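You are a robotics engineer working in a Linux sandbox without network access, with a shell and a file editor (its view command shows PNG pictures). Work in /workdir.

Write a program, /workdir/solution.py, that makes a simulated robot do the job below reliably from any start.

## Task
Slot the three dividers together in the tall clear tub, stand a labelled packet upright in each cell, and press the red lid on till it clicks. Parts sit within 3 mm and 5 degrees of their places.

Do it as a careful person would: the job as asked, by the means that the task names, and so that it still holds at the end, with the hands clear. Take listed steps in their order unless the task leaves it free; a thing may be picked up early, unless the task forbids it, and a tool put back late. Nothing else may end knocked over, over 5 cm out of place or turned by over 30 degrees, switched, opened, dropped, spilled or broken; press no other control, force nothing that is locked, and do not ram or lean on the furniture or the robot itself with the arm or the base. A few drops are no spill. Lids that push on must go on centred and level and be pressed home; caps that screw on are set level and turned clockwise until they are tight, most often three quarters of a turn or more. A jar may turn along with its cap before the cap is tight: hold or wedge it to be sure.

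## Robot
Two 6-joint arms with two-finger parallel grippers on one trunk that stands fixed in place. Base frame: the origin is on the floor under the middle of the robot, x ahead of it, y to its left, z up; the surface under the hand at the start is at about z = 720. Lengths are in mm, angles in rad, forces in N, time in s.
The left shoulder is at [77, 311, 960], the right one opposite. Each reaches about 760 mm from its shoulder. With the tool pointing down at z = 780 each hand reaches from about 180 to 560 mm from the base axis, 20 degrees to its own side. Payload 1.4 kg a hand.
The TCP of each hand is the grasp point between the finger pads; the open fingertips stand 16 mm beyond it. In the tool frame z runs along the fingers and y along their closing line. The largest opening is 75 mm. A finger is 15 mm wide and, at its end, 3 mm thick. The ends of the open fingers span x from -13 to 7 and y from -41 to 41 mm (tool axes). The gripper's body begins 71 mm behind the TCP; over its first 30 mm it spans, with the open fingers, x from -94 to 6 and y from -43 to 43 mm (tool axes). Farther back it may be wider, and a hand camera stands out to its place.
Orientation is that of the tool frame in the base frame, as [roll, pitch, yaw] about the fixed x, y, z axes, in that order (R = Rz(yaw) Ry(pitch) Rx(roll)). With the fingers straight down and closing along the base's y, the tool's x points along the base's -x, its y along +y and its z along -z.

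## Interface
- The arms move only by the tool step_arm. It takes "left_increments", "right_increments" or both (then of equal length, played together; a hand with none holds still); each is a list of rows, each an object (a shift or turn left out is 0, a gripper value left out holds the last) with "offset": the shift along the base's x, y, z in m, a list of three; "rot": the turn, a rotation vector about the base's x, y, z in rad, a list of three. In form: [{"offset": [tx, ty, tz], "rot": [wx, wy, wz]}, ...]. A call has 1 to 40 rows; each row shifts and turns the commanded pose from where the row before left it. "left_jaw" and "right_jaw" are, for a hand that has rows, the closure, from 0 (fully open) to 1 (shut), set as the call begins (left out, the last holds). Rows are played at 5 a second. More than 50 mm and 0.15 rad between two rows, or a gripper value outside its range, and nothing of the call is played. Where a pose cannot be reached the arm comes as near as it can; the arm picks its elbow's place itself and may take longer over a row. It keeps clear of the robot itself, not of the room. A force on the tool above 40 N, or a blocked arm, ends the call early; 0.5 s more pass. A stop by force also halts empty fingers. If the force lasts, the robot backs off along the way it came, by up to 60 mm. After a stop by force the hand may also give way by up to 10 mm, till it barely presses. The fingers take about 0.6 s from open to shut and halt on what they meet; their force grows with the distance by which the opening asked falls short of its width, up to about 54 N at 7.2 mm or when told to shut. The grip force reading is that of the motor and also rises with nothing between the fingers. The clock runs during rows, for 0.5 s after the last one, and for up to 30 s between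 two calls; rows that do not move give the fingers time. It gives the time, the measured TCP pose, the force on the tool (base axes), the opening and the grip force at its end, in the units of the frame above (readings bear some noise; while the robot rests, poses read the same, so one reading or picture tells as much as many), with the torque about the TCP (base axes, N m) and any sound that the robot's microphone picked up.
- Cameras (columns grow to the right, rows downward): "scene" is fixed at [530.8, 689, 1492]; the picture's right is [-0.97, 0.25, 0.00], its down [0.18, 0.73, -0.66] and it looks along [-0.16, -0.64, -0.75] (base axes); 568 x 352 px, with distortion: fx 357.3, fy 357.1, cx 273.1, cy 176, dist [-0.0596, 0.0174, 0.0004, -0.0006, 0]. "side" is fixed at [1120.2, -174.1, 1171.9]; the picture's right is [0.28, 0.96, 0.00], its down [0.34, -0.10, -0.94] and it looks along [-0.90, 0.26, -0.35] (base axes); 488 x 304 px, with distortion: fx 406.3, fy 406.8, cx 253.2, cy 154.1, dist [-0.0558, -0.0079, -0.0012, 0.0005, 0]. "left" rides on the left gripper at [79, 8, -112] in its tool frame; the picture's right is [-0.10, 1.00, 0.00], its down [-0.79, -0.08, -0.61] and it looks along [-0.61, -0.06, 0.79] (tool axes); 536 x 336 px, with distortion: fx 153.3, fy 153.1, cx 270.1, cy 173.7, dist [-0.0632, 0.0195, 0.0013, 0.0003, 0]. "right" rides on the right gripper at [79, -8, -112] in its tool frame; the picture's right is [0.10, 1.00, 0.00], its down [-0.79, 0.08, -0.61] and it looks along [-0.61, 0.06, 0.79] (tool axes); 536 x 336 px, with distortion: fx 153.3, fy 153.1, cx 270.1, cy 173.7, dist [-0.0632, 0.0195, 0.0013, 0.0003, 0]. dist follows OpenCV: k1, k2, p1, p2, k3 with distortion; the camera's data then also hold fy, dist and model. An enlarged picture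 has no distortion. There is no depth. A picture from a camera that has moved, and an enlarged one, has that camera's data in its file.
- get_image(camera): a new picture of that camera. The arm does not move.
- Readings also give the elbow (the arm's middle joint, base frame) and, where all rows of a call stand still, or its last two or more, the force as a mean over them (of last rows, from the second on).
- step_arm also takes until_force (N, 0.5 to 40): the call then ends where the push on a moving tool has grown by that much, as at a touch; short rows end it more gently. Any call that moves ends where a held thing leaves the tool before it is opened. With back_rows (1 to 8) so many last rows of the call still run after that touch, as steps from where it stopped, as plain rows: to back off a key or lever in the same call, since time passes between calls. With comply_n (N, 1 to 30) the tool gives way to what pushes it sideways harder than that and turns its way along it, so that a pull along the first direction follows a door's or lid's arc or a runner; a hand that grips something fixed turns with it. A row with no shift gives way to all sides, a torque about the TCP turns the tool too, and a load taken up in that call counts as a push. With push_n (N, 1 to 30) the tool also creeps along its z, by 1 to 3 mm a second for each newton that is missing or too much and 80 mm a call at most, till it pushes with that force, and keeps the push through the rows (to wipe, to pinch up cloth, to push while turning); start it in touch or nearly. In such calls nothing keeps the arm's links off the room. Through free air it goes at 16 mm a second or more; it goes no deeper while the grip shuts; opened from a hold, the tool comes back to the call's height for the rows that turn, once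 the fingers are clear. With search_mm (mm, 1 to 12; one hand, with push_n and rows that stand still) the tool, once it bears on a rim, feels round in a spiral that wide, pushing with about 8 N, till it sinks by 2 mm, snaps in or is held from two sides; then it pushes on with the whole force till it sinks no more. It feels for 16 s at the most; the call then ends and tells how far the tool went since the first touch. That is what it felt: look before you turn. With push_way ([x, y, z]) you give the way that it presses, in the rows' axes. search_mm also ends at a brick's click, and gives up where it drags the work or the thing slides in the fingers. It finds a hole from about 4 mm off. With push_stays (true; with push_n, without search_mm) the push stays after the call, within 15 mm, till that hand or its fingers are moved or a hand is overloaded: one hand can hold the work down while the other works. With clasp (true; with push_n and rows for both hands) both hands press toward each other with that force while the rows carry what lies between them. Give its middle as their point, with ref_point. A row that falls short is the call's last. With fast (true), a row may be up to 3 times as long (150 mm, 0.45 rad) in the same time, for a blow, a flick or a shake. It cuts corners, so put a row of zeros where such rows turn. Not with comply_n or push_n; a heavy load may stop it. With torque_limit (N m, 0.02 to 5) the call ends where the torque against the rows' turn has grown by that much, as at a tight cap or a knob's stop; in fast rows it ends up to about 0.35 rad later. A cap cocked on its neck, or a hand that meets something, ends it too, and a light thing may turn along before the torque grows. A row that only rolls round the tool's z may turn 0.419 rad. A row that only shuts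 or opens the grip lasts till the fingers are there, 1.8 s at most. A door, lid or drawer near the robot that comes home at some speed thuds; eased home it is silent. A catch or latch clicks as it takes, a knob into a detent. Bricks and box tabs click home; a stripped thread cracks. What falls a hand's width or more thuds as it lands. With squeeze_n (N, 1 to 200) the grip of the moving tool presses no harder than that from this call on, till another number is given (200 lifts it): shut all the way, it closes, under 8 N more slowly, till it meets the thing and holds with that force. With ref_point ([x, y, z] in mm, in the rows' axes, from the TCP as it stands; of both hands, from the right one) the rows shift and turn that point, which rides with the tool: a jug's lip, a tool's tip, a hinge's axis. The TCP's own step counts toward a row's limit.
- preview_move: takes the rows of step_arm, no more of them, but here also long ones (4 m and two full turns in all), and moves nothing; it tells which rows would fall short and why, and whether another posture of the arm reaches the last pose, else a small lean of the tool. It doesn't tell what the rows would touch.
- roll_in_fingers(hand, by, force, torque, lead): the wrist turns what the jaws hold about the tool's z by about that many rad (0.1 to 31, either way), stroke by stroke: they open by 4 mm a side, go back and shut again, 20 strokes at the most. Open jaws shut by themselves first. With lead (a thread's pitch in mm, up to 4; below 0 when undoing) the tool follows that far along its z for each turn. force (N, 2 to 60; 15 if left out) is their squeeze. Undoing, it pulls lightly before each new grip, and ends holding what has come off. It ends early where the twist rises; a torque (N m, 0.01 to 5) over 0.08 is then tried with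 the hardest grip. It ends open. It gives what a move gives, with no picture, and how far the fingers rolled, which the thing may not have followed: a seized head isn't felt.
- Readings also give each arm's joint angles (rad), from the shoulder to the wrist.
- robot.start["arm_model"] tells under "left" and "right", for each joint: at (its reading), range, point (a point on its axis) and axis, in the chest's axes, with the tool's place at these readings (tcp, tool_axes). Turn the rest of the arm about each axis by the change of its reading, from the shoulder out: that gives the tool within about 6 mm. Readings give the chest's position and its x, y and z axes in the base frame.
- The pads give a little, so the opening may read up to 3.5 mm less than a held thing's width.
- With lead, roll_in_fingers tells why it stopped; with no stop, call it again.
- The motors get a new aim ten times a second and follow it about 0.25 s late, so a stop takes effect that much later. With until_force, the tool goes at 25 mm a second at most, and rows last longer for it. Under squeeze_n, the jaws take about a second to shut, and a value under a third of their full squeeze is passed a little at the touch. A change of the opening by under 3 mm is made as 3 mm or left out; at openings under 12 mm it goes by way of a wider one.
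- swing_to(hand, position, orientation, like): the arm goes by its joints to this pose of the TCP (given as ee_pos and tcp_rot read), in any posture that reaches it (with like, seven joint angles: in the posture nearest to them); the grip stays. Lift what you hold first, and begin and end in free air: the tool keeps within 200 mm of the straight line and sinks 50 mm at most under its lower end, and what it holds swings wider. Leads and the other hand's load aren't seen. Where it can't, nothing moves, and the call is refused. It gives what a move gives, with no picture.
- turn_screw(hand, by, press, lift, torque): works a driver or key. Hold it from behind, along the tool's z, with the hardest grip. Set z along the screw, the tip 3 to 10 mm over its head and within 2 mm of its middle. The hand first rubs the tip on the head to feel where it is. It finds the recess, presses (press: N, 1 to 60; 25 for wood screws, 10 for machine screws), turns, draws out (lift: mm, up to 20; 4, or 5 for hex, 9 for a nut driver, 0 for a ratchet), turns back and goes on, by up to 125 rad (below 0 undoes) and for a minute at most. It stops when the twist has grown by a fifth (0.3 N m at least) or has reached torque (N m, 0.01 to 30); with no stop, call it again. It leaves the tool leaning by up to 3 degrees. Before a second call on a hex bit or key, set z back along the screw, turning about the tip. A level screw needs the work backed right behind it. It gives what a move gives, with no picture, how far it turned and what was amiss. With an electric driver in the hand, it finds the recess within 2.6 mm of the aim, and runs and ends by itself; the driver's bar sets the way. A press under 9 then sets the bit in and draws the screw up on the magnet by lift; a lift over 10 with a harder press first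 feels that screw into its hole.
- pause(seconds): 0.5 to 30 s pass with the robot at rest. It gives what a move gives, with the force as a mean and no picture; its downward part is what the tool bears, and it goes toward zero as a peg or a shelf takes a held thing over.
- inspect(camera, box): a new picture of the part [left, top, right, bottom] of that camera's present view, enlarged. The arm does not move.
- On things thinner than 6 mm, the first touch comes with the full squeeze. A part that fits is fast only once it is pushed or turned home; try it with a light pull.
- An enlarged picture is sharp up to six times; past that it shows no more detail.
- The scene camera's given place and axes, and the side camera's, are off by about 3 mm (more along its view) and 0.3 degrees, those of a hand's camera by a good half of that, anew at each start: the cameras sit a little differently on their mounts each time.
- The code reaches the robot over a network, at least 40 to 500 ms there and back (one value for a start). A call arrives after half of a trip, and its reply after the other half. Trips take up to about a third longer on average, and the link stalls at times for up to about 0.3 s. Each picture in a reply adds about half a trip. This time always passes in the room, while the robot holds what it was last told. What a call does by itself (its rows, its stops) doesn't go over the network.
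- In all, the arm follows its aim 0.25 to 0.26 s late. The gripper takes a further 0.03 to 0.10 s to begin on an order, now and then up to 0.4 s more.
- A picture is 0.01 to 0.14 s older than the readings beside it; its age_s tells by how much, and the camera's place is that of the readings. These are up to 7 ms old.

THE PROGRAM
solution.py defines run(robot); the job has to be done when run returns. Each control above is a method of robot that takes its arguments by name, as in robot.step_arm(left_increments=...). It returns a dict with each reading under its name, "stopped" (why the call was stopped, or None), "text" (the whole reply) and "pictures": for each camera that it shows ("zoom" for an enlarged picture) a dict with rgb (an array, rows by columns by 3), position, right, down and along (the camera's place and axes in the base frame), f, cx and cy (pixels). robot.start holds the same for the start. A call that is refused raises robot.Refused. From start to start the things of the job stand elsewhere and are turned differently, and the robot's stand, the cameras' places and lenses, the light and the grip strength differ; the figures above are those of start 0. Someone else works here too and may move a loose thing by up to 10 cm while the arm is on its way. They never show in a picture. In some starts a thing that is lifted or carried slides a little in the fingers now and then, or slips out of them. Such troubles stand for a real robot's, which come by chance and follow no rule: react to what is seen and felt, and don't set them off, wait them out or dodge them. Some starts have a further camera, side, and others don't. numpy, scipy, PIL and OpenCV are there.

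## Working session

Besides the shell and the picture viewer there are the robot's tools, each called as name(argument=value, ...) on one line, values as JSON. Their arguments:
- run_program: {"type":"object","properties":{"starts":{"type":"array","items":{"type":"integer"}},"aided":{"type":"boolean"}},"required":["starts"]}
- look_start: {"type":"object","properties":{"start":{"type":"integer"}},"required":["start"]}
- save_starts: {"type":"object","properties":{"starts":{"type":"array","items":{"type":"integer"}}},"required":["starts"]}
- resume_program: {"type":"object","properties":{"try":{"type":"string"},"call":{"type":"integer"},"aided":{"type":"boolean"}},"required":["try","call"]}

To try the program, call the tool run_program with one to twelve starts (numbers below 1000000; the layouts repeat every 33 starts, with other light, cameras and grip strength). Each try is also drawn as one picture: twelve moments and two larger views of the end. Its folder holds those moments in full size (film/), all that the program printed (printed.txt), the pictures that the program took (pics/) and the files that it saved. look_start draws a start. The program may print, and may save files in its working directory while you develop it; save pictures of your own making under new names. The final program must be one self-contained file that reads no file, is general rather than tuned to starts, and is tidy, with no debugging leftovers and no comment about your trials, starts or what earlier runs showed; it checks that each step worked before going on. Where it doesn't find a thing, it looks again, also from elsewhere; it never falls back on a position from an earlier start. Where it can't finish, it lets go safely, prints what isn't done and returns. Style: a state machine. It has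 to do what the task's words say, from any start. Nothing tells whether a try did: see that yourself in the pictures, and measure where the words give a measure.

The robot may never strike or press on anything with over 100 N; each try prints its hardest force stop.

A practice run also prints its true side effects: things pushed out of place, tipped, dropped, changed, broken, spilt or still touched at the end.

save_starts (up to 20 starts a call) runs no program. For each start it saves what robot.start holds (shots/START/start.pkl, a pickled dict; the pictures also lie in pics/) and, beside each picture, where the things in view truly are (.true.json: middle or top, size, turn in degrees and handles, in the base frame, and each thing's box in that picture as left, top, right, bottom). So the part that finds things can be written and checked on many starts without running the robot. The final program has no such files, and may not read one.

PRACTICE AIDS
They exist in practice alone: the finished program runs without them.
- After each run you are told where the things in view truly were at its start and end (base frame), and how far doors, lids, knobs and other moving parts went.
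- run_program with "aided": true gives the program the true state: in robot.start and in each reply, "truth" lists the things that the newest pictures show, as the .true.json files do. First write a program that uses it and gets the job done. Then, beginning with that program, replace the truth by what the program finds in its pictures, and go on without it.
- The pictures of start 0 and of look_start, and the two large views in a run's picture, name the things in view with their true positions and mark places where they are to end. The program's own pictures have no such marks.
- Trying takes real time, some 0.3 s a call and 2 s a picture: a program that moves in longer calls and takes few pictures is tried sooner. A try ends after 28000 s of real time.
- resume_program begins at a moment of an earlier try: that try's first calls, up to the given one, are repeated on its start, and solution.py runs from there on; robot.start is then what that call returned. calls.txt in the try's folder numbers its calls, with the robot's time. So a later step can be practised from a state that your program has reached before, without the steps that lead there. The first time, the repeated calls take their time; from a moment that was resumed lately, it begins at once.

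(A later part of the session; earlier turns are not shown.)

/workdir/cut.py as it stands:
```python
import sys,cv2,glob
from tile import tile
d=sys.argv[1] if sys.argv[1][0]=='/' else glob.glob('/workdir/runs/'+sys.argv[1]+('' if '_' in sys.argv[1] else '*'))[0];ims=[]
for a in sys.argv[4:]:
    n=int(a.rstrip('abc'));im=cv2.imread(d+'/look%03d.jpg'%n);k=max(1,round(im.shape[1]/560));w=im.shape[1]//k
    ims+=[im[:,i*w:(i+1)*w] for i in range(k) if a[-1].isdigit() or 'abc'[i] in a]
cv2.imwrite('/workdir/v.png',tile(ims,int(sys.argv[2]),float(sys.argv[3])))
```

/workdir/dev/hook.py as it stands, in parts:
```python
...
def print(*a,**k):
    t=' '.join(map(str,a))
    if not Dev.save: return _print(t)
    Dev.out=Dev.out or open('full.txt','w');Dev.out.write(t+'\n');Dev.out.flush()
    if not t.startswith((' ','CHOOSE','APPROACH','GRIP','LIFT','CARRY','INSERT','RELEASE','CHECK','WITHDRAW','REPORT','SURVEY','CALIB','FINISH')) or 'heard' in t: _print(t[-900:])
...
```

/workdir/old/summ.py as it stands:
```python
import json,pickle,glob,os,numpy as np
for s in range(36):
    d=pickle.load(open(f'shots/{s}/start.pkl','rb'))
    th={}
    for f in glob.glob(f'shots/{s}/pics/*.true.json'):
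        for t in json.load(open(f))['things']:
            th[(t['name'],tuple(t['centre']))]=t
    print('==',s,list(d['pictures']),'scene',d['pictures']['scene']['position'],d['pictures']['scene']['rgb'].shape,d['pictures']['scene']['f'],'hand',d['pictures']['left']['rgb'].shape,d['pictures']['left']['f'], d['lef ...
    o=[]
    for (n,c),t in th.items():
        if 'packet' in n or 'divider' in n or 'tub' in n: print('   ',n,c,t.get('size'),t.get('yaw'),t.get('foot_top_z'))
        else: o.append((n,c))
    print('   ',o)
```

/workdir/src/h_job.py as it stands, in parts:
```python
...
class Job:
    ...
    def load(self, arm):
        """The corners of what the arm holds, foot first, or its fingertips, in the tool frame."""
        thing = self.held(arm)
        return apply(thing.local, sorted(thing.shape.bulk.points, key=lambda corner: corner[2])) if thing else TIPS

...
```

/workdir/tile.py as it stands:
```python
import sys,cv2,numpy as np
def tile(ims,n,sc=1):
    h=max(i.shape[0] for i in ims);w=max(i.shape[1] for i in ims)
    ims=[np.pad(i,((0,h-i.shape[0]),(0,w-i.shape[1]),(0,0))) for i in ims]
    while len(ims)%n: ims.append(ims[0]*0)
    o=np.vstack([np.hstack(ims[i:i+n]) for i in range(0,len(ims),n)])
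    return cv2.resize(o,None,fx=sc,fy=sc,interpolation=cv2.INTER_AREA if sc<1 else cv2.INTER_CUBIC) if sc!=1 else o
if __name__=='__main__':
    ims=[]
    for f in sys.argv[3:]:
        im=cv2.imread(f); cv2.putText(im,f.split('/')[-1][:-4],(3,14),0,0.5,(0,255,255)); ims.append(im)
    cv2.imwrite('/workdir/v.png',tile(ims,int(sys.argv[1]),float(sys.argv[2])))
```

run_program(starts=[30,63,39,41,42,45,47,49,56,37,38,46])

```text
start 30: the program ran to its end; ended at 1046 s after 663 calls; force stops 0; side effects: none; picture: runs/023_start30/film.png
truly, at the start (base frame, mm): tall clear tub middle [576.0, -39.0, 770.0], turned -81.0 degrees; short divider middle [526.0, 100.0, 766.0], turned 2.0 degrees; long divider middle [525.0, 128.0, 766.0], turned 2.0 degrees; long divider middle [527.0, 72.0, 766.0], turned 2.0 degrees; yellow label packet middle [461.0, -61.0, 764.0], turned 55.0 degrees; yellow label packet middle [431.0, -218.0, 764.0], turned -108.0 degrees; yellow label packet middle [399.0, -33.0, 764.0], turned 74.0 degrees; yellow label packet middle [513.0, -247.0, 764.0], turned 19.0 degrees; yellow label packet middle [569.0, -174.0, 764.0], turned 136.0 degrees; yellow label packet middle [600.0, -287.0, 764.0], turned -106.0 degrees; red tub lid middle [480.0, 311.0, 736.0], turned 128.0 degrees; divider rest middle [526.0, 100.0, 734.0], turned -88.0 degrees
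truly, at the end (base frame, mm): tall clear tub middle [502.0, -39.0, 770.0], turned -15.0 degrees; short divider middle [502.0, -38.0, 756.0], turned 75.0 degrees; long divider middle [498.0, -58.0, 756.0], turned -15.0 degrees; long divider middle [507.0, -20.0, 756.0], turned -15.0 degrees; yellow label packet middle [526.0, -87.0, 768.0], turned -15.0 degrees; yellow label packet middle [468.0, -30.0, 768.0], turned 165.0 degrees; yellow label packet middle [476.0, 7.0, 768.0], turned 165.0 degrees; yellow label packet middle [456.0, -69.0, 768.0], turned -15.0 degrees; yellow label packet middle [536.0, -49.0, 768.0], turned 165.0 degrees; yellow label packet middle [546.0, -11.0, 768.0], turned 165.0 degrees; red tub lid middle [502.0, -39.0, 827.0], turned 165.0 degrees
truly, parts that move: kitchen scale tare button slides from 0 (shut) to 2 (open) mm: -0 at the start, -0 to -0 on the way, -0 at the end
PRESS c642 1084s
   TEXT 654 heard: snap
Done: three dividers and six packets are in the tub, and the lid has clicked home.
END c663 1116s

start 63: the program ran to its end; ended at 1076 s after 685 calls; force stops 0; side effects: none; picture: runs/023_start63/film.png
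truly, at the start (base frame, mm): tall clear tub middle [576.0, -39.0, 770.0], turned -81.0 degrees; short divider middle [526.0, 100.0, 766.0], turned 2.0 degrees; long divider middle [525.0, 128.0, 766.0], turned 2.0 degrees; long divider middle [527.0, 72.0, 766.0], turned 2.0 degrees; yellow label packet middle [461.0, -61.0, 764.0], turned 55.0 degrees; yellow label packet middle [431.0, -218.0, 764.0], turned -108.0 degrees; yellow label packet middle [399.0, -33.0, 764.0], turned 74.0 degrees; yellow label packet middle [513.0, -247.0, 764.0], turned 19.0 degrees; yellow label packet middle [569.0, -174.0, 764.0], turned 136.0 degrees; yellow label packet middle [600.0, -287.0, 764.0], turned -106.0 degrees; red tub lid middle [480.0, 311.0, 736.0], turned 128.0 degrees; divider rest middle [526.0, 100.0, 734.0], turned -88.0 degrees; small zip bag middle [682.0, 82.0, 722.0]; small zip bag middle [680.0, 192.0, 722.0]
truly, at the end (base frame, mm): tall clear tub middle [494.0, -20.0, 770.0], turned 179.0 degrees; short divider middle [494.0, -20.0, 756.0], turned -91.0 degrees; long divider middle [495.0, -1.0, 756.0], turned -1.0 degrees; long divider middle [494.0, -39.0, 756.0], turned -1.0 degrees; yellow label packet middle [458.0, 19.0, 768.0], turned 179.0 degrees; yellow label packet middle [457.0, -19.0, 768.0], turned 179.0 degrees; yellow label packet middle [530.0, 19.0, 768.0], turned 0.0 degrees; yellow label packet middle [456.0, -58.0, 768.0], turned -2.0 degrees; yellow label packet middle [529.0, -21.0, 768.0], turned 180.0 degrees; yellow label packet middle [530.0, -60.0, 768.0], turned 180.0 degrees; red tub lid middle [494.0, -20.0, 827.0], turned 179.0 degrees
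truly, parts that move: kitchen scale tare button slides from 0 (shut) to 2 (open) mm: -0 at the start, -0 to -0 on the way, -0 at the end
PRESS c662 1109s
   TEXT 675 heard: snap
Done: three dividers and six packets are in the tub, and the lid has clicked home.
END c685 1143s

start 39: the program ran to its end; ended at 819 s after 618 calls; force stops 0; side effects: none; picture: runs/023_start39/film.png
truly, at the start (base frame, mm): tall clear tub middle [520.0, -137.0, 770.0], turned -79.0 degrees; short divider middle [442.0, 8.0, 766.0], turned -6.0 degrees; long divider middle [445.0, 36.0, 766.0], turned -6.0 degrees; long divider middle [439.0, -20.0, 766.0], turned -6.0 degrees; yellow label packet middle [529.0, -250.0, 764.0], turned 179.0 degrees; yellow label packet middle [400.0, -137.0, 764.0], turned -142.0 degrees; yellow label packet middle [387.0, -368.0, 764.0], turned 84.0 degrees; yellow label packet middle [447.0, -384.0, 764.0], turned -93.0 degrees; yellow label packet middle [565.0, -380.0, 764.0], turned 24.0 degrees; yellow label packet middle [445.0, -278.0, 764.0], turned 138.0 degrees; red tub lid middle [536.0, 209.0, 738.0], turned -20.0 degrees
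truly, at the end (base frame, mm): tall clear tub middle [525.0, -139.0, 770.0], turned 165.0 degrees; short divider middle [525.0, -140.0, 756.0], turned 75.0 degrees; long divider middle [531.0, -121.0, 756.0], turned -15.0 degrees; long divider middle [521.0, -158.0, 756.0], turned -15.0 degrees; yellow label packet middle [490.0, -129.0, 768.0], turned 164.0 degrees; yellow label packet middle [569.0, -111.0, 768.0], turned 165.0 degrees; yellow label packet middle [500.0, -91.0, 768.0], turned -16.0 degrees; yellow label packet middle [549.0, -185.0, 768.0], turned -15.0 degrees; yellow label packet middle [560.0, -149.0, 768.0], turned -15.0 degrees; yellow label packet middle [480.0, -167.0, 768.0], turned 163.0 degrees; red tub lid middle [525.0, -139.0, 827.0], turned -15.0 degrees
truly, parts that move: kitchen scale tare button slides from 0 (shut) to 2 (open) mm: -0 at the start, -0 to -0 on the way, -0 at the end; right box latch turns from 0 (shut) to 80 (open) degrees: 0 at the start, 0 to 0 on the way, 0 at the end
PRESS c597 935s
   TEXT 609 heard: snap
Done: three dividers and six packets are in the tub, and the lid has clicked home.
END c618 970s

start 41: the program ran to its end; ended at 798 s after 579 calls; force stops 0; side effects: none; picture: runs/023_start41/film.png
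truly, at the start (base frame, mm): tall clear tub middle [521.0, -98.0, 770.0], turned -97.0 degrees; short divider middle [447.0, 61.0, 766.0], turned 14.0 degrees; long divider middle [440.0, 88.0, 766.0], turned 14.0 degrees; long divider middle [453.0, 33.0, 766.0], turned 14.0 degrees; yellow label packet middle [359.0, -68.0, 764.0], turned -64.0 degrees; yellow label packet middle [435.0, -230.0, 764.0], turned 114.0 degrees; yellow label packet middle [358.0, -288.0, 764.0], turned 95.0 degrees; yellow label packet middle [457.0, -323.0, 764.0], turned 54.0 degrees; yellow label packet middle [572.0, -249.0, 764.0], turned -102.0 degrees; yellow label packet middle [519.0, -316.0, 764.0], turned 85.0 degrees; red tub lid middle [544.0, 241.0, 738.0], turned 36.0 degrees; divider rest middle [447.0, 61.0, 734.0], turned -76.0 degrees; flour scoop middle [650.0, -230.0, 736.0], turned -86.0 degrees
truly, at the end (base frame, mm): tall clear tub middle [459.0, -124.0, 770.0], turned 150.0 degrees; short divider middle [459.0, -124.0, 756.0], turned 59.0 degrees; long divider middle [469.0, -107.0, 756.0], turned -30.0 degrees; long divider middle [449.0, -141.0, 756.0], turned -30.0 degrees; yellow label packet middle [490.0, -142.0, 768.0], turned 150.0 degrees; yellow label packet middle [408.0, -140.0, 768.0], turned 150.0 degrees; yellow label packet middle [470.0, -175.0, 768.0], turned -31.0 degrees; yellow label packet middle [428.0, -106.0, 768.0], turned -30.0 degrees; yellow label packet middle [509.0, -107.0, 768.0], turned 149.0 degrees; yellow label packet middle [447.0, -73.0, 768.0], turned -30.0 degrees; red tub lid middle [459.0, -124.0, 827.0], turned -31.0 degrees; divider rest middle [447.0, 60.0, 734.0], turned -77.0 degrees
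truly, parts that move: kitchen scale tare button slides from 0 (shut) to 2 (open) mm: -0 at the start, -0 to -0 on the way, -0 at the end
PRESS c558 896s
   TEXT 570 heard: snap
Done: three dividers and six packets are in the tub, and the lid has clicked home.
END c579 931s

start 42: the program ran to its end; ended at 831 s after 630 calls; force stops 0; side effects: none; picture: runs/023_start42/film.png
truly, at the start (base frame, mm): tall clear tub middle [513.0, -121.0, 770.0], turned -75.0 degrees; short divider middle [443.0, 37.0, 766.0], turned 16.0 degrees; long divider middle [435.0, 64.0, 766.0], turned 16.0 degrees; long divider middle [451.0, 10.0, 766.0], turned 16.0 degrees; yellow label packet middle [398.0, -342.0, 764.0], turned 116.0 degrees; yellow label packet middle [529.0, -351.0, 764.0], turned -7.0 degrees; yellow label packet middle [375.0, -268.0, 764.0], turned -30.0 degrees; yellow label packet middle [380.0, -121.0, 764.0], turned -68.0 degrees; yellow label packet middle [554.0, -263.0, 764.0], turned -101.0 degrees; yellow label packet middle [613.0, -406.0, 764.0], turned 14.0 degrees; red tub lid middle [453.0, 242.0, 736.0], turned -30.0 degrees
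truly, at the end (base frame, mm): tall clear tub middle [499.0, -119.0, 770.0], turned -15.0 degrees; short divider middle [499.0, -119.0, 756.0], turned 75.0 degrees; long divider middle [495.0, -138.0, 756.0], turned -15.0 degrees; long divider middle [505.0, -100.0, 756.0], turned -15.0 degrees; yellow label packet middle [476.0, -73.0, 768.0], turned 165.0 degrees; yellow label packet middle [464.0, -111.0, 768.0], turned -15.0 degrees; yellow label packet middle [456.0, -148.0, 768.0], turned -15.0 degrees; yellow label packet middle [524.0, -166.0, 768.0], turned 165.0 degrees; yellow label packet middle [544.0, -90.0, 768.0], turned 165.0 degrees; yellow label packet middle [533.0, -128.0, 768.0], turned -15.0 degrees; red tub lid middle [499.0, -119.0, 827.0], turned -15.0 degrees
truly, parts that move: kitchen scale tare button slides from 0 (shut) to 2 (open) mm: -0 at the start, -0 to -0 on the way, -0 at the end
PRESS c608 915s
   TEXT 620 heard: snap
Done: three dividers and six packets are in the tub, and the lid has clicked home.
END c630 951s

start 45: the program ran to its end; ended at 894 s after 620 calls; force stops 0; side effects: none; picture: runs/023_start45/film.png
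truly, at the start (base frame, mm): tall clear tub middle [549.0, -18.0, 770.0], turned -101.0 degrees; short divider middle [525.0, 149.0, 766.0], turned 2.0 degrees; long divider middle [524.0, 177.0, 766.0], turned 2.0 degrees; long divider middle [526.0, 121.0, 766.0], turned 2.0 degrees; yellow label packet middle [409.0, 129.0, 764.0], turned 169.0 degrees; yellow label packet middle [426.0, -136.0, 764.0], turned -12.0 degrees; yellow label packet middle [503.0, -172.0, 764.0], turned -136.0 degrees; yellow label packet middle [408.0, 56.0, 764.0], turned -101.0 degrees; yellow label packet middle [425.0, -211.0, 764.0], turned -12.0 degrees; yellow label packet middle [437.0, -31.0, 764.0], turned -72.0 degrees; red tub lid middle [581.0, 285.0, 738.0], turned -7.0 degrees; divider rest middle [525.0, 149.0, 734.0], turned -88.0 degrees
truly, at the end (base frame, mm): tall clear tub middle [533.0, 30.0, 770.0], turned -1.0 degrees; short divider middle [533.0, 30.0, 756.0], turned -90.0 degrees; long divider middle [533.0, 10.0, 756.0], turned 0.0 degrees; long divider middle [533.0, 49.0, 756.0], turned -1.0 degrees; yellow label packet middle [496.0, 31.0, 768.0], turned 179.0 degrees; yellow label packet middle [569.0, 30.0, 768.0], turned 0.0 degrees; yellow label packet middle [498.0, -9.0, 768.0], turned 180.0 degrees; yellow label packet middle [497.0, 70.0, 768.0], turned -1.0 degrees; yellow label packet middle [568.0, -8.0, 768.0], turned -1.0 degrees; yellow label packet middle [569.0, 68.0, 768.0], turned 0.0 degrees; red tub lid middle [533.0, 30.0, 827.0], turned 0.0 degrees; divider rest middle [525.0, 144.0, 734.0], turned -88.0 degrees
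truly, parts that move: kitchen scale tare button slides from 0 (shut) to 2 (open) mm: -0 at the start, -0 to -0 on the way, -0 at the end
PRESS c602 962s
   TEXT 611 heard: snap
Done: three dividers and six packets are in the tub, and the lid has clicked home.
END c620 987s

start 47: the program ran to its end; ended at 1044 s after 771 calls; force stops 0; side effects: none; picture: runs/023_start47/film.png
truly, at the start (base frame, mm): tall clear tub middle [528.0, -144.0, 770.0], turned -100.0 degrees; short divider middle [523.0, 37.0, 766.0], turned 22.0 degrees; long divider middle [513.0, 63.0, 766.0], turned 22.0 degrees; long divider middle [533.0, 11.0, 766.0], turned 22.0 degrees; yellow label packet middle [410.0, -144.0, 764.0], turned 64.0 degrees; yellow label packet middle [396.0, 11.0, 764.0], turned -124.0 degrees; yellow label packet middle [565.0, -298.0, 764.0], turned -48.0 degrees; yellow label packet middle [456.0, -368.0, 764.0], turned -79.0 degrees; yellow label packet middle [399.0, -371.0, 764.0], turned -96.0 degrees; yellow label packet middle [441.0, -290.0, 764.0], turned 49.0 degrees; red tub lid middle [568.0, 249.0, 736.0], turned -106.0 degrees; divider rest middle [523.0, 37.0, 734.0], turned -68.0 degrees; flour scoop middle [700.0, -280.0, 736.0], turned -86.0 degrees
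truly, at the end (base frame, mm): tall clear tub middle [538.0, -140.0, 770.0], turned -98.0 degrees; short divider middle [539.0, -140.0, 756.0], turned -8.0 degrees; long divider middle [558.0, -142.0, 756.0], turned 82.0 degrees; long divider middle [519.0, -137.0, 756.0], turned 82.0 degrees; yellow label packet middle [495.0, -169.0, 768.0], turned 81.0 degrees; yellow label packet middle [533.0, -177.0, 768.0], turned -98.0 degrees; yellow label packet middle [584.0, -106.0, 768.0], turned 82.0 degrees; yellow label packet middle [544.0, -106.0, 768.0], turned 82.0 degrees; yellow label packet middle [504.0, -97.0, 768.0], turned 83.0 degrees; yellow label packet middle [573.0, -180.0, 768.0], turned 82.0 degrees; red tub lid middle [538.0, -140.0, 827.0], turned -98.0 degrees
truly, parts that move: kitchen scale tare button slides from 0 (shut) to 2 (open) mm: -0 at the start, -0 to -0 on the way, -0 at the end
PRESS c755 1129s
   TEXT 763 heard: snap
Done: three dividers and six packets are in the tub, and the lid has clicked home.
END c771 1152s

start 49: the program ran to its end; ended at 836 s after 631 calls; force stops 0; side effects: none; picture: runs/023_start49/film.png
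truly, at the start (base frame, mm): tall clear tub middle [480.0, -172.0, 770.0], turned -87.0 degrees; short divider middle [423.0, 0.0, 766.0], turned -6.0 degrees; long divider middle [426.0, 28.0, 766.0], turned -6.0 degrees; long divider middle [420.0, -28.0, 766.0], turned -6.0 degrees; yellow label packet middle [360.0, -110.0, 764.0], turned -99.0 degrees; yellow label packet middle [407.0, -387.0, 764.0], turned -93.0 degrees; yellow label packet middle [609.0, -38.0, 767.0], turned -61.0 degrees; yellow label packet middle [480.0, -353.0, 764.0], turned -116.0 degrees; yellow label packet middle [374.0, -241.0, 764.0], turned 103.0 degrees; yellow label packet middle [534.0, -381.0, 764.0], turned 88.0 degrees; red tub lid middle [477.0, 174.0, 736.0], turned -170.0 degrees; divider rest middle [423.0, 0.0, 734.0], turned -96.0 degrees; flour scoop middle [650.0, -280.0, 736.0], turned -86.0 degrees; small zip bag middle [634.0, -19.0, 722.0]; kitchen scale tare button middle [724.0, -165.0, 739.0], slid to -0.0 (shut 0.0, open 2.0)
truly, at the end (base frame, mm): tall clear tub middle [478.0, -172.0, 770.0], turned -87.0 degrees; short divider middle [478.0, -171.0, 756.0], turned 3.0 degrees; long divider middle [497.0, -170.0, 756.0], turned 93.0 degrees; long divider middle [458.0, -172.0, 756.0], turned -87.0 degrees; yellow label packet middle [480.0, -208.0, 768.0], turned -86.0 degrees; yellow label packet middle [441.0, -210.0, 768.0], turned -87.0 degrees; yellow label packet middle [476.0, -134.0, 768.0], turned -87.0 degrees; yellow label packet middle [519.0, -204.0, 768.0], turned -86.0 degrees; yellow label packet middle [436.0, -138.0, 768.0], turned 93.0 degrees; yellow label packet middle [515.0, -133.0, 768.0], turned -86.0 degrees; red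 tub lid middle [478.0, -172.0, 827.0], turned -87.0 degrees
truly, parts that move: kitchen scale tare button slides from 0 (shut) to 2 (open) mm: -0 at the start, -0 to -0 on the way, -0 at the end
RECOVER c503 775s
RETRIEVE c504 776s
PRESS c615 911s
   TEXT 623 heard: snap
Done: three dividers and six packets are in the tub, and the lid has clicked home.
END c631 934s

start 56: the program ran to its end; ended at 936 s after 603 calls; force stops 0; side effects: none; picture: runs/023_start56/film.png
truly, at the start (base frame, mm): tall clear tub middle [515.0, -189.0, 770.0], turned -99.0 degrees; short divider middle [476.0, -49.0, 766.0], turned -3.0 degrees; long divider middle [478.0, -21.0, 766.0], turned -3.0 degrees; long divider middle [475.0, -77.0, 766.0], turned -3.0 degrees; yellow label packet middle [396.0, -315.0, 764.0], turned -28.0 degrees; yellow label packet middle [414.0, -414.0, 764.0], turned -135.0 degrees; yellow label packet middle [396.0, -150.0, 764.0], turned 159.0 degrees; yellow label packet middle [495.0, -409.0, 764.0], turned 47.0 degrees; yellow label packet middle [606.0, -417.0, 764.0], turned 92.0 degrees; yellow label packet middle [597.0, -333.0, 764.0], turned -8.0 degrees; red tub lid middle [556.0, 144.0, 737.0], turned 146.0 degrees; divider rest middle [476.0, -49.0, 734.0], turned -93.0 degrees
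truly, at the end (base frame, mm): tall clear tub middle [510.0, -188.0, 770.0], turned -99.0 degrees; short divider middle [510.0, -188.0, 756.0], turned -9.0 degrees; long divider middle [529.0, -191.0, 756.0], turned 81.0 degrees; long divider middle [491.0, -185.0, 756.0], turned 81.0 degrees; yellow label packet middle [466.0, -218.0, 768.0], turned 80.0 degrees; yellow label packet middle [506.0, -222.0, 768.0], turned -99.0 degrees; yellow label packet middle [477.0, -146.0, 768.0], turned -99.0 degrees; yellow label packet middle [515.0, -154.0, 768.0], turned 82.0 degrees; yellow label packet middle [544.0, -231.0, 768.0], turned -98.0 degrees; yellow label packet middle [555.0, -160.0, 768.0], turned 82.0 degrees; red tub lid middle [510.0, -188.0, 827.0], turned -99.0 degrees
truly, parts that move: kitchen scale tare button slides from 0 (shut) to 2 (open) mm: -0 at the start, -0 to -0 on the way, -0 at the end
PRESS c587 958s
   TEXT 595 heard: snap
Done: three dividers and six packets are in the tub, and the lid has clicked home.
END c603 984s

start 37: the program ran to its end; ended at 812 s after 554 calls; force stops 0; side effects: none; picture: runs/023_start37/film.png
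truly, at the start (base frame, mm): tall clear tub middle [483.0, -111.0, 770.0], turned -176.0 degrees; short divider middle [513.0, 35.0, 766.0], turned -15.0 degrees; long divider middle [521.0, 62.0, 766.0], turned -15.0 degrees; long divider middle [506.0, 8.0, 766.0], turned -15.0 degrees; yellow label packet middle [353.0, -233.0, 764.0], turned -72.0 degrees; yellow label packet middle [373.0, -331.0, 764.0], turned 77.0 degrees; yellow label packet middle [361.0, -125.0, 764.0], turned 62.0 degrees; yellow label packet middle [429.0, -240.0, 764.0], turned -135.0 degrees; yellow label packet middle [524.0, -264.0, 764.0], turned 123.0 degrees; yellow label packet middle [442.0, -318.0, 764.0], turned 32.0 degrees; red tub lid middle [465.0, 206.0, 736.0], turned -113.0 degrees; divider rest middle [513.0, 35.0, 734.0], turned -105.0 degrees; small zip bag middle [632.0, 32.0, 722.0]
truly, at the end (base frame, mm): tall clear tub middle [479.0, -109.0, 770.0], turned -176.0 degrees; short divider middle [479.0, -109.0, 756.0], turned 94.0 degrees; long divider middle [477.0, -90.0, 756.0], turned 4.0 degrees; long divider middle [481.0, -128.0, 756.0], turned 4.0 degrees; yellow label packet middle [440.0, -73.0, 768.0], turned -176.0 degrees; yellow label packet middle [518.0, -145.0, 768.0], turned 4.0 degrees; yellow label packet middle [444.0, -112.0, 768.0], turned 4.0 degrees; yellow label packet middle [445.0, -150.0, 768.0], turned -176.0 degrees; yellow label packet middle [514.0, -107.0, 768.0], turned -176.0 degrees; yellow label packet middle [511.0, -68.0, 768.0], turned 5.0 degrees; red tub lid middle [479.0, -109.0, 827.0], turned -176.0 degrees
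truly, parts that move: kitchen scale tare button slides from 0 (shut) to 2 (open) mm: -0 at the start, -0 to -0 on the way, -0 at the end
PRESS c533 871s
   TEXT 545 heard: snap
Done: three dividers and six packets are in the tub, and the lid has clicked home.
END c554 907s

start 38: the program ran to its end; ended at 842 s after 559 calls; force stops 0; side effects: none; picture: runs/023_start38/film.png
truly, at the start (base frame, mm): tall clear tub middle [423.0, -42.0, 770.0], turned 0.0 degrees; short divider middle [461.0, 98.0, 766.0], turned 2.0 degrees; long divider middle [460.0, 126.0, 766.0], turned 2.0 degrees; long divider middle [462.0, 70.0, 766.0], turned 2.0 degrees; yellow label packet middle [351.0, 121.0, 764.0], turned -89.0 degrees; yellow label packet middle [535.0, -69.0, 764.0], turned 97.0 degrees; yellow label packet middle [393.0, -269.0, 764.0], turned 33.0 degrees; yellow label packet middle [497.0, -267.0, 764.0], turned -11.0 degrees; yellow label packet middle [583.0, 22.0, 765.0], turned -110.0 degrees; yellow label packet middle [489.0, -177.0, 764.0], turned -122.0 degrees; red tub lid middle [440.0, 250.0, 736.0], turned 90.0 degrees; divider rest middle [461.0, 98.0, 734.0], turned -88.0 degrees; small zip bag middle [630.0, 192.0, 722.0]; small zip bag middle [632.0, 82.0, 722.0]; small zip bag middle [635.0, 302.0, 722.0]
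truly, at the end (base frame, mm): tall clear tub middle [419.0, -35.0, 770.0], turned -1.0 degrees; short divider middle [419.0, -35.0, 756.0], turned -91.0 degrees; long divider middle [420.0, -16.0, 756.0], turned -1.0 degrees; long divider middle [419.0, -55.0, 756.0], turned -1.0 degrees; yellow label packet middle [383.0, 4.0, 768.0], turned -1.0 degrees; yellow label packet middle [456.0, 3.0, 768.0], turned -1.0 degrees; yellow label packet middle [454.0, -75.0, 768.0], turned 0.0 degrees; yellow label packet middle [382.0, -73.0, 768.0], turned 0.0 degrees; yellow label packet middle [455.0, -35.0, 768.0], turned 180.0 degrees; yellow label packet middle [382.0, -36.0, 768.0], turned 180.0 degrees; red tub lid middle [419.0, -35.0, 827.0], turned -1.0 degrees; divider rest middle [461.0, 98.0, 734.0], turned -88.0 degrees
truly, parts that move: kitchen scale tare button slides from 0 (shut) to 2 (open) mm: -0 at the start, -0 to -0 on the way, -0 at the end
PRESS c538 863s
   TEXT 550 heard: snap
Done: three dividers and six packets are in the tub, and the lid has clicked home.
END c559 899s

start 46: the program ran to its end; ended at 965 s after 591 calls; force stops 0; side effects: none; picture: runs/023_start46/film.png
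truly, at the start (base frame, mm): tall clear tub middle [490.0, -85.0, 770.0], turned -90.0 degrees; short divider middle [570.0, 81.0, 766.0], turned 14.0 degrees; long divider middle [563.0, 108.0, 766.0], turned 14.0 degrees; long divider middle [577.0, 54.0, 766.0], turned 14.0 degrees; yellow label packet middle [375.0, -232.0, 764.0], turned 127.0 degrees; yellow label packet middle [505.0, -222.0, 764.0], turned 170.0 degrees; yellow label packet middle [374.0, -37.0, 764.0], turned 175.0 degrees; yellow label packet middle [469.0, -317.0, 764.0], turned -30.0 degrees; yellow label packet middle [358.0, -328.0, 764.0], turned 154.0 degrees; yellow label packet middle [370.0, -121.0, 764.0], turned 82.0 degrees; red tub lid middle [500.0, 275.0, 736.0], turned -19.0 degrees
truly, at the end (base frame, mm): tall clear tub middle [484.0, -86.0, 770.0], turned -90.0 degrees; short divider middle [484.0, -86.0, 756.0], turned 0.0 degrees; long divider middle [504.0, -86.0, 756.0], turned -90.0 degrees; long divider middle [465.0, -86.0, 756.0], turned -90.0 degrees; yellow label packet middle [444.0, -124.0, 768.0], turned -90.0 degrees; yellow label packet middle [524.0, -51.0, 768.0], turned -89.0 degrees; yellow label packet middle [484.0, -53.0, 768.0], turned -90.0 degrees; yellow label packet middle [484.0, -120.0, 768.0], turned 91.0 degrees; yellow label packet middle [524.0, -122.0, 768.0], turned -90.0 degrees; yellow label packet middle [446.0, -52.0, 768.0], turned 90.0 degrees; red tub lid middle [484.0, -86.0, 827.0], turned -90.0 degrees
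truly, parts that move: kitchen scale tare button slides from 0 (shut) to 2 (open) mm: -0 at the start, -0 to -0 on the way, -0 at the end
PRESS c572 1036s
   TEXT 583 heard: snap
Done: three dividers and six packets are in the tub, and the lid has clicked home.
END c591 1066s
```

```bash
cd /workdir && ls runs/023_start47 | grep -v look; ls runs/023_start47/film | head -30; ls runs/023_start47/pics | tail -4; python3 summ.py 023; df -h . | tail -1; du -sh runs
```

```text
calls.txt
film
film.png
full.txt
log.pkl
moves.pkl
pics
printed.txt
solution.py
states.pkl
00_0s.png
01_39s.png
02_70s.png
03_129s.png
04_185s.png
05_258s.png
06_324s.png
07_453s.png
08_624s.png
09_816s.png
10_907s.png
11_1044s.png
821_zoom.json
821_zoom.png
822_zoom.json
822_zoom.png
023_start30  Par@64:1.2F1 Tur@104:2.6 Shr@143:0.6 Lol@190:0.1 Lol@241:0.0 Par@290:0.3 Par@336:1.8 Par@389:1.6 Par@436:1.3 Pal@486:1.4 Par@535:0.8 Lil@594:0.3 | settle 53 1 ['Done']
023_start37  Shr@66:0.4 Lor@118:0.5 Lol@166:0.2 Par@219:0.6 Par@266:0.9 Par@310:1.3 Par@353:0.8 Par@396:0.1 Par@440:1.2 Lil@487:0.2 | settle 18 0 ['Done']
023_start38  Shl@65:0.5M1 Lol@109:0.4 Lol@156:0.3 Par@203:1.4 Par@251:0.7M1 Pal@294:1.3 Par@341:0.5 Par@391:0.6 Par@439:0.2 Lil@492:0.2 | settle 27 1 ['Done']
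023_start39  Tur@79:0.8 Shr@118:0.5 Lor@162:0.1 Lor@218:0.1 Par@267:0.9 Par@312:0.1 Par@360:1.0 Par@406:1.1 Par@450:1.1 Par@496:0.8 Lil@541:0.2 | settle 37 1 ['Done']
023_start41  Tur@64:0.7 Shr@100:0.2 Lor@144:0.0 Lor@192:0.4M1 Par@240:0.3 Par@285:0.7 Par@328:0.4 Par@373:0.1 Par@417:0.6 Par@463:1.4 Lil@511:0.1 | settle 21 0 ['Done']
023_start42  Tur@64:1.1 Shr@106:0.2 Lor@154:0.4 Lor@203:0.0S3/1 Par@252:1.4S0/5 Par@307:0.4 Par@352:1.2 Par@397:0.3 Par@446:0.4 Par@491:0.5 Lil@536:--M1F1 Lil@557:0.3 | settle 45 2 ['Done']
023_start45  Tul@64:2.0 Shl@105:0.6M1 Lol@156:0.2S3/2 Lol@207:0.3 Pal@255:1.1 Pal@305:0.9 Par@351:0.7 Pal@402:0.1 Par@455:1.1 Pal@503:0.5 Lil@557:0.4 | settle 52 1 ['Done']
023_start46  Shl@64:0.6 Lol@111:0.3M1 Lol@162:0.2S6/5M1 Par@215:1.4 Par@266:1.7 Par@315:1.4S3/5 Par@367:1.5S0/6 Par@417:0.6 Par@468:0.7 Lil@521:0.1 | settle 61 1 ['Done']
023_start47  Shr@65:0.8 Lor@112:0.2 Lor@169:0.5 Par@222:1.3 Par@270:0.7 Par@317:1.6 Par@367:2.3 Par@417:1.4 Par@454:1.3 Par@507:0.4I3B2 Par@599:2.3 Lil@667:1.9 Lir@705:0.2 | settle 70 3 ['Done']
023_start49  Shr@65:0.1 Lor@114:0.2 Lor@162:0.5 Par@210:0.4 Par@254:0.7 Par@298:0.4 Par@341:0.4 Par@389:0.5 Pal@432:1.1S2/7M1 Lir@481:--M3R1!1 Lil@522:2.7 Lir@566:0.4 | settle 26 0 ['Done']
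023_start56  Shr@65:0.4 Lor@115:0.1 Lor@166:0.4 Par@219:1.3 Par@265:0.9 Par@314:0.4 Par@359:0.7 Par@404:0.7 Par@452:0.9 Lil@499:1.0 Lir@539:0.6 | settle 42 0 ['Done']
023_start63  Par@65:1.3F1 Tur@103:1.4 Shl@140:0.3M1 Lol@192:0.0 Lol@243:0.1 Par@292:1.6 Par@340:1.8 Pal@384:0.6 Par@434:1.0 Par@487:1.3 Par@535:-- Par@542:0.1 Lil@600:--M1F1 Lil@621:0.4 | settle 46 1 ['Done']
/dev/vda        252G   13G   70G  15% /
11G	runs
```

```bash
cd /workdir && sed -n '/APPROACH c481/,/APPROACH c522/p' runs/023_start49/full.txt | cut -c1-200; sed -n '/APPROACH c507/,/APPROACH c667/p' runs/023_start47/full.txt | cut -c1-150
```

```text
APPROACH c481 744s lid right cost 5.3 at [481. 170.] grasp [ 0.  0. 33.] tilt 45 to [ 0.  0. 91.]
  look 113 c490 0.5s tub 0.76 (s0.83/228 r0.00/0 l0.67/200) 
  look 114 c493 0.3s lid 0.68 (s0.84/84 r0.80/52 l0.38/83) 
  look 115 c497 0.3s lid 0.68 (s0.82/72 r0.71/75 l0.45/71) 
GRIP c497 767s
       settle 2.3 -1.5 -> 0.3 -0.2 in 1
       settle 1.5 -1.9 -> 0.5 0.9 in 2
LIFT c502 773s
   STOPPED 503 stopped in row 7 (right hand): the held thing left the tool; the commanded pose is now the measured one
   TEXT 503 stopped in row 7 (right hand): the held thing left the tool; the commanded pose is now the measured one
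RECOVER c503 775s
LIFT c503 775s
RETRIEVE c504 776s
  look 116 c510 0.6s MISSING lid 0.01 (s0.02/84 r0.01/82 l0.01/56) 
       misfit [0. 0. 0. 0. 0. 0.] gap 74.6 F [5.1, 3.3, 1.8] slid 
  look 117 c514 0.8s MISSING lid 0.02 (s0.02/84 r0.02/79 l0.00/56) 
       misfit [0. 0. 0. 0. 0. 0.] gap 74.6 F [3.6, 0.7, 0.6] slid 
  look 118 c518 0.8s MISSING lid 0.02 (s0.02/84 r0.03/77 l0.01/56) 
       misfit [0. 0. 0. 0. 0. 0.] gap 74.6 F [2.7, 2.3, 1.0] slid 
  look 119 c522 0.4s lid 0.85 (s0.76/84 r0.88/82 l0.85/83) 
CHOOSE c522 799s
APPROACH c522 800s lid left cost 0.0 at [482. 175.] grasp [ 0.  0. 33.] tilt 10 to [406.  17. 749.]
APPROACH c507 817s packet right cost 2.8 at [ 444. -289.] grasp [ 0.  0. 88.] tilt 20 to [-36. -39.   4.]
  look 113 c512 0.4s tub 0.86 (s0.87/144 r0.84/118 l0.84/203) 
  look 114 c515 0.3s packet 0.83 (s0.82/28 r0.78/54 l0.75/13) 
  look 115 c519 0.2s packet 0.83 (s0.82/28 r0.77/55 l0.77/13) 
GRIP c519 829s
       settle 1.1 -0.1 -> 1.1 -0.1 in 0
       settle 0.6 0.5 -> 0.6 0.5 in 0
LIFT c521 833s
  look 116 c525 0.3s packet 0.80 (s0.79/27 r0.70/40 l0.78/14) 
       misfit [   0.4    0.4  -33.7 -124.4  112.2  105.5] gap 2.2 F [-0.2, 0.3, -3.3] slid [ 0.2 -0.1 -0.  -0.6  0.  -0.7]
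CARRY c525 838s
  look 117 c529 0.7s packet 0.75 (s0.65/22 r0.70/30 l0.74/10)  | tub 0.82 (s0.87/206 r0.74/167 l0.81/183) 
       misfit [ -4.8  -1.7  -0.1  -0.3  -4.1 106.9] gap 2.2 F [-3.8, -1.6, -0.2] slid [ 0.1 -0.   0.1 -0.6  0.  -0.4]
INSERT c529 845s
       lower 105: 3.9 2.0 in 0
       settle 3.9 2.0 -> 1.3 -2.6 in 3
  look 118 c535 0.6s packet 0.69 (s0.49/21 r0.70/30 l0.72/11)  | tub 0.82 (s0.87/203 r0.74/168 l0.82/184) 
       misfit [ -3.5  -1.6   0.2   0.3  -1.2 101.5] gap 2.2 F [4.5, 1.2, -1.1] slid [ 0.2 -0.   0.1 -0.8  0.  -0.5]
       lower 74: 4.5 0.8 in 1
       settle 4.5 0.8 -> 1.1 -2.6 in 2
  look 119 c541 0.5s packet 0.70 (s0.57/22 r0.69/32 l0.67/11)  | tub 0.81 (s0.88/188 r0.70/188 l0.83/196) 
       misfit [-2.3 -0.8  0.1 -0.1  0.4 72. ] gap 2.2 F [-5.4, -0.2, 0.0] slid [ 0.1 -0.2  0.1 -0.9  0.   0.1]
  look 120 c546 0.6s packet 0.71 (s0.63/21 r0.69/32 l0.62/11)  | tub 0.80 (s0.88/175 r0.67/178 l0.82/195) 
       misfit [-3.1 -1.2  0.1  2.  -6.  64.3] gap 2.2 F [5.6, 1.3, 2.1] slid [ 0.1 -0.1  0.2 -1.   0.   0.2]
       lower 52: 6.3 12.9 in 2 BLOCKED
LIFT c546 869s
  look 121 c550 0.3s packet 0.69 (s0.58/35 r0.68/40 l0.74/11) 
       misfit [ -5.7  -2.3  -0.3   1.5  -6.8 108.6] gap 2.2 F [10.1, 2.5, 1.2] slid [ 0.3 -0.1  0.1 -0.4  0.  -1.1]
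CARRY c550 874s
  look 122 c554 0.6s packet 0.73 (s0.59/22 r0.70/30 l0.72/11)  | tub 0.82 (s0.85/205 r0.75/168 l0.82/185) 
       misfit [ -4.2  -1.6   0.    0.1  -0.8 106.2] gap 2.2 F [-10.2, -2.1, -2.6] slid [ 0.5 -0.   0.1 -0.8  0.1 -0.1]
INSERT c554 878s
       lower 105: 0.6 1.2 in 0
       settle 0.6 1.2 -> 0.6 1.2 in 0
  look 123 c557 0.5s packet 0.73 (s0.62/22 r0.70/30 l0.70/11)  | tub 0.82 (s0.85/205 r0.75/168 l0.81/185) 
       misfit [ -4.1  -1.9   0.1   0.5  -0.6 106.3] gap 2.2 F [-10.2, -2.1, -2.6] slid [ 0.6  0.3  0.1 -1.   0.1  0. ]
       lower 74: 3.9 2.8 in 1
       settle 3.9 2.8 -> 1.1 1.6 in 1
  look 124 c562 0.5s packet 0.71 (s0.60/22 r0.68/32 l0.68/11)  | tub 0.81 (s0.87/191 r0.69/180 l0.83/195) 
       misfit [-2.2 -1.1  0.  -0.1 -1.2 75.4] gap 2.2 F [-1.8, 0.0, 1.1] slid [ 0.6  0.4  0.2 -1.   0.1  0.2]
  look 125 c567 0.6s packet 0.71 (s0.61/21 r0.70/33 l0.63/11)  | tub 0.80 (s0.87/175 r0.67/178 l0.83/195) 
       misfit [-2.9 -1.1 -0.1  1.6 -6.8 62.5] gap 2.2 F [0.1, 0.9, 0.1] slid [ 0.5  0.3  0.3 -1.1  0.1  0.3]
       lower 52: 6.9 11.1 in 2 BLOCKED
LIFT c567 897s
  look 126 c571 0.3s packet 0.63 (s0.49/35 r0.62/41 l0.75/12) 
       misfit [ -5.1  -1.9  -0.7   1.   -7.6 108.9] gap 2.2 F [-1.1, 0.4, -3.2] slid [ 0.8 -0.1 -0.2 -1.9  0.1 -1.1]
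CARRY c571 902s
  look 127 c575 0.6s packet 0.74 (s0.63/22 r0.71/30 l0.68/11)  | tub 0.82 (s0.86/208 r0.74/166 l0.82/186) 
       misfit [ -4.9  -2.4  -0.1   2.9  -5.  106.9] gap 2.2 F [1.7, -0.2, 3.6] slid [ 0.6  0.5 -0.1 -0.6  0.1 -0.4]
INSERT c575 906s
       lower 105: 5.6 2.4 in 0
       settle 5.6 2.4 -> 1.1 1.6 in 1
  look 128 c579 0.6s packet 0.75 (s0.65/22 r0.71/30 l0.71/11)  | tub 0.82 (s0.85/204 r0.75/169 l0.82/185) 
       misfit [ -4.2  -2.   -0.1   0.4  -0.6 106.4] gap 2.2 F [2.5, 0.6, -0.5] slid [ 0.6  0.6  0.  -0.8  0.1 -0.2]
       lower 74: 1.9 -4.0 in 1
       settle 1.9 -4.0 -> 0.3 -1.7 in 1
  look 129 c584 0.6s packet 0.70 (s0.57/22 r0.68/32 l0.68/11)  | tub 0.81 (s0.87/187 r0.69/184 l0.83/196) 
       misfit [-2.1 -0.5 -0.2 -1.8  0.6 71.2] gap 2.2 F [2.2, 0.0, -3.2] slid [ 0.5  0.2  0.  -0.9  0.1 -0.2]
       lower 52: 1.7 -4.4 in 2
  look 130 c589 0.7s packet 0.67 (s0.54/24 r0.67/32 l0.63/11)  | tub 0.79 (s0.85/179 r0.68/189 l0.83/197) 
       misfit [-0.8 -0.5  0.   0.1  1.2 48.4] gap 2.2 F [-8.0, -1.6, -0.5] slid [ 0.6  0.4  0.1 -1.1  0.1  0.5]
       lower 2: 0.9 -0.5 in 1
       settle 0.9 -0.5 -> 0.9 -0.5 in 0
  look 131 c593 0.8s packet 0.49 (s0.28/22 r0.57/30 l0.48/5)  | tub 0.80 (s0.82/160 r0.70/161 l0.83/196) 
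       misfit [ 0.   0.3  0.  -0.9 -0.2  1.5] gap 2.2 F [-0.7, -0.5, 1.6] slid [ 0.5  0.1  0.2 -1.1  0.1  0.4]
RELEASE c593 936s
WITHDRAW c593 936s
CHECK c596 940s
  look 132 c599 1.2s packet 0.55 (s0.31/32 r0.66/40 l0.55/5)  | tub 0.80 (s0.86/179 r0.69/209 l0.83/203) 
       misfit [ 0.1  0.3 -0.1 -0.2 -0.4 -0. ] gap 75.1 F [5.0, 1.5, -2.0] slid 
CHOOSE c599 943s
APPROACH c599 943s packet right cost 4.2 at [ 390. -236.] grasp [ 0.  0. 88.] tilt 35 to [ 36. -39.   4.]
  look 133 c604 0.4s tub 0.87 (s0.85/191 r0.88/219 l0.85/203) 
  look 134 c607 0.2s packet 0.77 (s0.73/33 r0.76/53 l0.00/0) 
  look 135 c611 0.2s packet 0.76 (s0.73/33 r0.74/51 l0.00/0) 
GRIP c611 955s
       settle 0.7 -0.2 -> 0.7 -0.2 in 0
       settle 0.6 -1.1 -> 0.6 -1.1 in 0
LIFT c613 959s
  look 136 c617 0.3s packet 0.70 (s0.63/28 r0.70/39 l0.00/0) 
       misfit [  -0.9   -0.5    7.9  150.  -173.   103.9] gap 2.2 F [-1.3, 0.0, -3.5] slid [ 0.3 -0.4 -0.1  0.7 -0.1 -1.2]
CARRY c617 965s
  look 137 c621 1.0s packet 0.54 (s0.16/19 r0.59/26 l0.76/13)  | tub 0.85 (s0.85/196 r0.78/95 l0.85/195) 
       misfit [  2.2   1.8  -0.4   3.6  -3.  105.8] gap 2.2 F [-11.1, -2.6, -3.2] slid [ 0.2 -0.1 -0.1  1.5 -0.   0.9]
INSERT c621 973s
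       lower 105: 5.1 1.0 in 0
       settle 5.1 1.0 -> 1.5 -2.1 in 1
  look 138 c625 0.5s packet 0.66 (s0.44/20 r0.65/29 l0.74/13)  | tub 0.77 (s0.83/199 r0.46/97 l0.84/192) 
       misfit [ 2.1  1.6  0.   2.7 -0.8 99.7] gap 2.2 F [-3.6, -1.2, 0.0] slid [ 0.5 -0.3 -0.2 -0.9 -0.  -0.3]
       lower 74: 4.1 -3.9 in 1
       settle 4.1 -3.9 -> 1.0 1.3 in 3
  look 139 c632 0.6s packet 0.68 (s0.47/21 r0.67/26 l0.74/13)  | tub 0.84 (s0.84/214 r0.75/93 l0.85/186) 
       misfit [ 0.9  1.3 -0.2 -0.4 -1.9 75.1] gap 2.2 F [-8.8, -2.2, -2.0] slid [ 0.3  0.5 -0.3  0.1 -0.   0.9]
       lower 52: 6.7 -0.2 in 1
  look 140 c636 0.5s packet 0.60 (s0.33/22 r0.64/24 l0.73/12)  | tub 0.86 (s0.84/216 r0.84/93 l0.86/186) 
       misfit [-0.5  0.9 -0.2  0.9 -6.5 51.5] gap 2.2 F [-8.5, -1.6, -0.9] slid [ 0.3  1.4 -0.5  0.5 -0.1  1. ]
       lower 2: 0.7 -1.2 in 1
       settle 0.7 -1.2 -> 0.7 -1.2 in 0
  look 141 c640 0.8s packet 0.54 (s0.34/21 r0.64/19 l0.43/4)  | tub 0.85 (s0.86/193 r0.76/97 l0.86/183) 
       misfit [-0.1 -1.  -0.1  1.8  0.6  1.5] gap 2.2 F [-0.2, -0.3, 1.6] slid [ 0.3  0.4 -0.6  0.5 -0.1  1.5]
       settle 2.0 -0.0 -> 0.4 2.4 in 2
  look 142 c645 0.9s packet 0.51 (s0.35/23 r0.58/24 l0.42/4)  | tub 0.85 (s0.86/193 r0.76/95 l0.85/183) 
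       misfit [-0.4 -1.5  0.1  2.  -0.7  3.2] gap 2.2 F [-0.2, -0.4, 0.4] slid [ 0.3 -0.4 -0.6  0.3 -0.1  1.7]
       settle 2.2 2.1 -> 2.6 2.6 in 5
  look 143 c653 1.1s packet 0.53 (s0.36/21 r0.62/18 l0.41/5)  | tub 0.85 (s0.86/199 r0.76/96 l0.86/184) 
       misfit [-0.  -1.2 -0.2  1.3  3.1  3.8] gap 2.2 F [3.6, 1.4, 0.2] slid [ 0.3 -0.9 -0.6  0.5 -0.1  1.7]
       settle 3.4 2.5 -> 1.7 2.1 in 5
  look 144 c661 1.1s packet 0.51 (s0.34/22 r0.61/18 l0.37/4)  | tub 0.84 (s0.86/198 r0.72/92 l0.85/183) 
       misfit [-0.2 -1.2  0.1 -0.2  1.1  3.9] gap 2.2 F [-4.9, -0.9, -0.2] slid [ 0.2 -1.4 -0.7  0.7 -0.1  1.9]
RELEASE c661 1023s
WITHDRAW c661 1023s
CHECK c664 1027s
  look 145 c667 0.6s packet 0.62 (s0.45/28 r0.71/36 l0.35/4)  | tub 0.85 (s0.84/225 r0.85/108 l0.83/188) 
       misfit [-0.2 -0.5 -0.1 -1.5  1.7  0.1] gap 75.1 F [1.2, 1.9, -2.1] slid 
CHOOSE c667 1029s
APPROACH c667 1030s lid left cost 2.6 at [569. 249.] grasp [ 0.  0. 33.] tilt 20 to [501.  43. 749.]
```

```bash
cd /workdir && cat > truth.py <<'E'
"""true misfit of every part in the tub frame at the end of aided runs"""
import sys,glob,pickle,numpy as np,math
S={'short divider':[(0,0)],'long divider':[(0,19.5),(0,-19.5)],'red tub lid':[(0,0)],'yellow label packet':[(x,y) for x in(-35.75,35.75) for y in(-39,0,39)]}
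Z={'short divider':756,'long divider':756,'red tub lid':827,'yellow label packet':768}
A=[]
for d in sorted(sum([glob.glob('runs/%s*'%a) for a in sys.argv[1:]],[])):
    log=pickle.load(open(d+'/log.pkl','rb'));T={}
    for e in log[::-1]:
        if e and e[0]=='inspect':
            for t in e[2].get('truth') or []: T[t['name'],tuple(t['centre'])]=t
        elif T: break
    T=list(T.values());tub=[t for t in T if t['name']=='tall clear tub']
    if not tub: print(d,'no truth');continue
    tub=tub[0];c=np.mean([t['centre'][:2] for t in T if t['name'] in('tall clear tub','red tub lid','short divider','long divider') and np.hypot(*np.subtract(t['centre'],tub['centre'])[:2])<25],0)
    yaw=tub['yaw']+np.mean([(t['yaw']-tub['yaw']+45)%90-45 for t in T if t['name'] in('tall clear tub','red tub lid','short divider','long divider')]) if 'yaw' in tub else 0
    a=math.radians(yaw);R=np.array([[math.cos(a),math.sin(a)],[-math.sin(a),math.cos(a)]]);o=''
    for t in T:
        if t['name'] in S:
            p=R@(np.array(t['centre'][:2])-c);k=min(S[t['name']],key=lambda s:np.hypot(*(p-s)));e=(p-k)*np.where(np.array(k)<0,-1,1);dz=t['centre'][2]-Z[t['name']]
            if 'packet' in t['name']: A.append(e);o+=' %.1f'%np.hypot(*e)
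            if np.hypot(*e)>2.9 or dz or (t.get('tilt') or 0)>3: o+='<<%s %s dz %s tilt %s>>'%(t['name'],e.round(1),dz,t.get('tilt'))
    print(d[5:],o)
A=np.array(A);print(len(A),'mean',A.mean(0).round(2),'std',A.std(0).round(2))
E
python3 truth.py 016; rm -f v.png; python3 cut.py 023_start47 3 1 144 145
```

```text
016_start0  1.7 1.2 1.2 1.1 0.7 1.1
016_start1  1.8 0.5 1.9 0.8 1.2 2.3
016_start10  1.7 2.8 1.4 1.8 0.4 1.0
016_start5  0.9 1.1 1.0 0.2 1.3 2.0
016_start6  1.5 1.3 1.3 0.3 0.8 0.7
016_start7  2.0 0.3 0.7 1.5 0.5 1.7
016_start8  4.0<<yellow label packet [ 3.9 -0.8] dz 0.0 tilt 0>> 2.6 3.2<<yellow label packet [3.2 0. ] dz 0.0 tilt 0>> 4.2<<yellow label packet [-3.6  2.2] dz 0.0 tilt 0>> 1.9 4.2<<yellow label packet [-4.1 -1. ] dz 0.0 tilt 0>>
016_start9  1.4 1.2 1.2 1.2 1.2 0.4
48 mean [ 0.11 -0.05] std [1.49 0.91]
```

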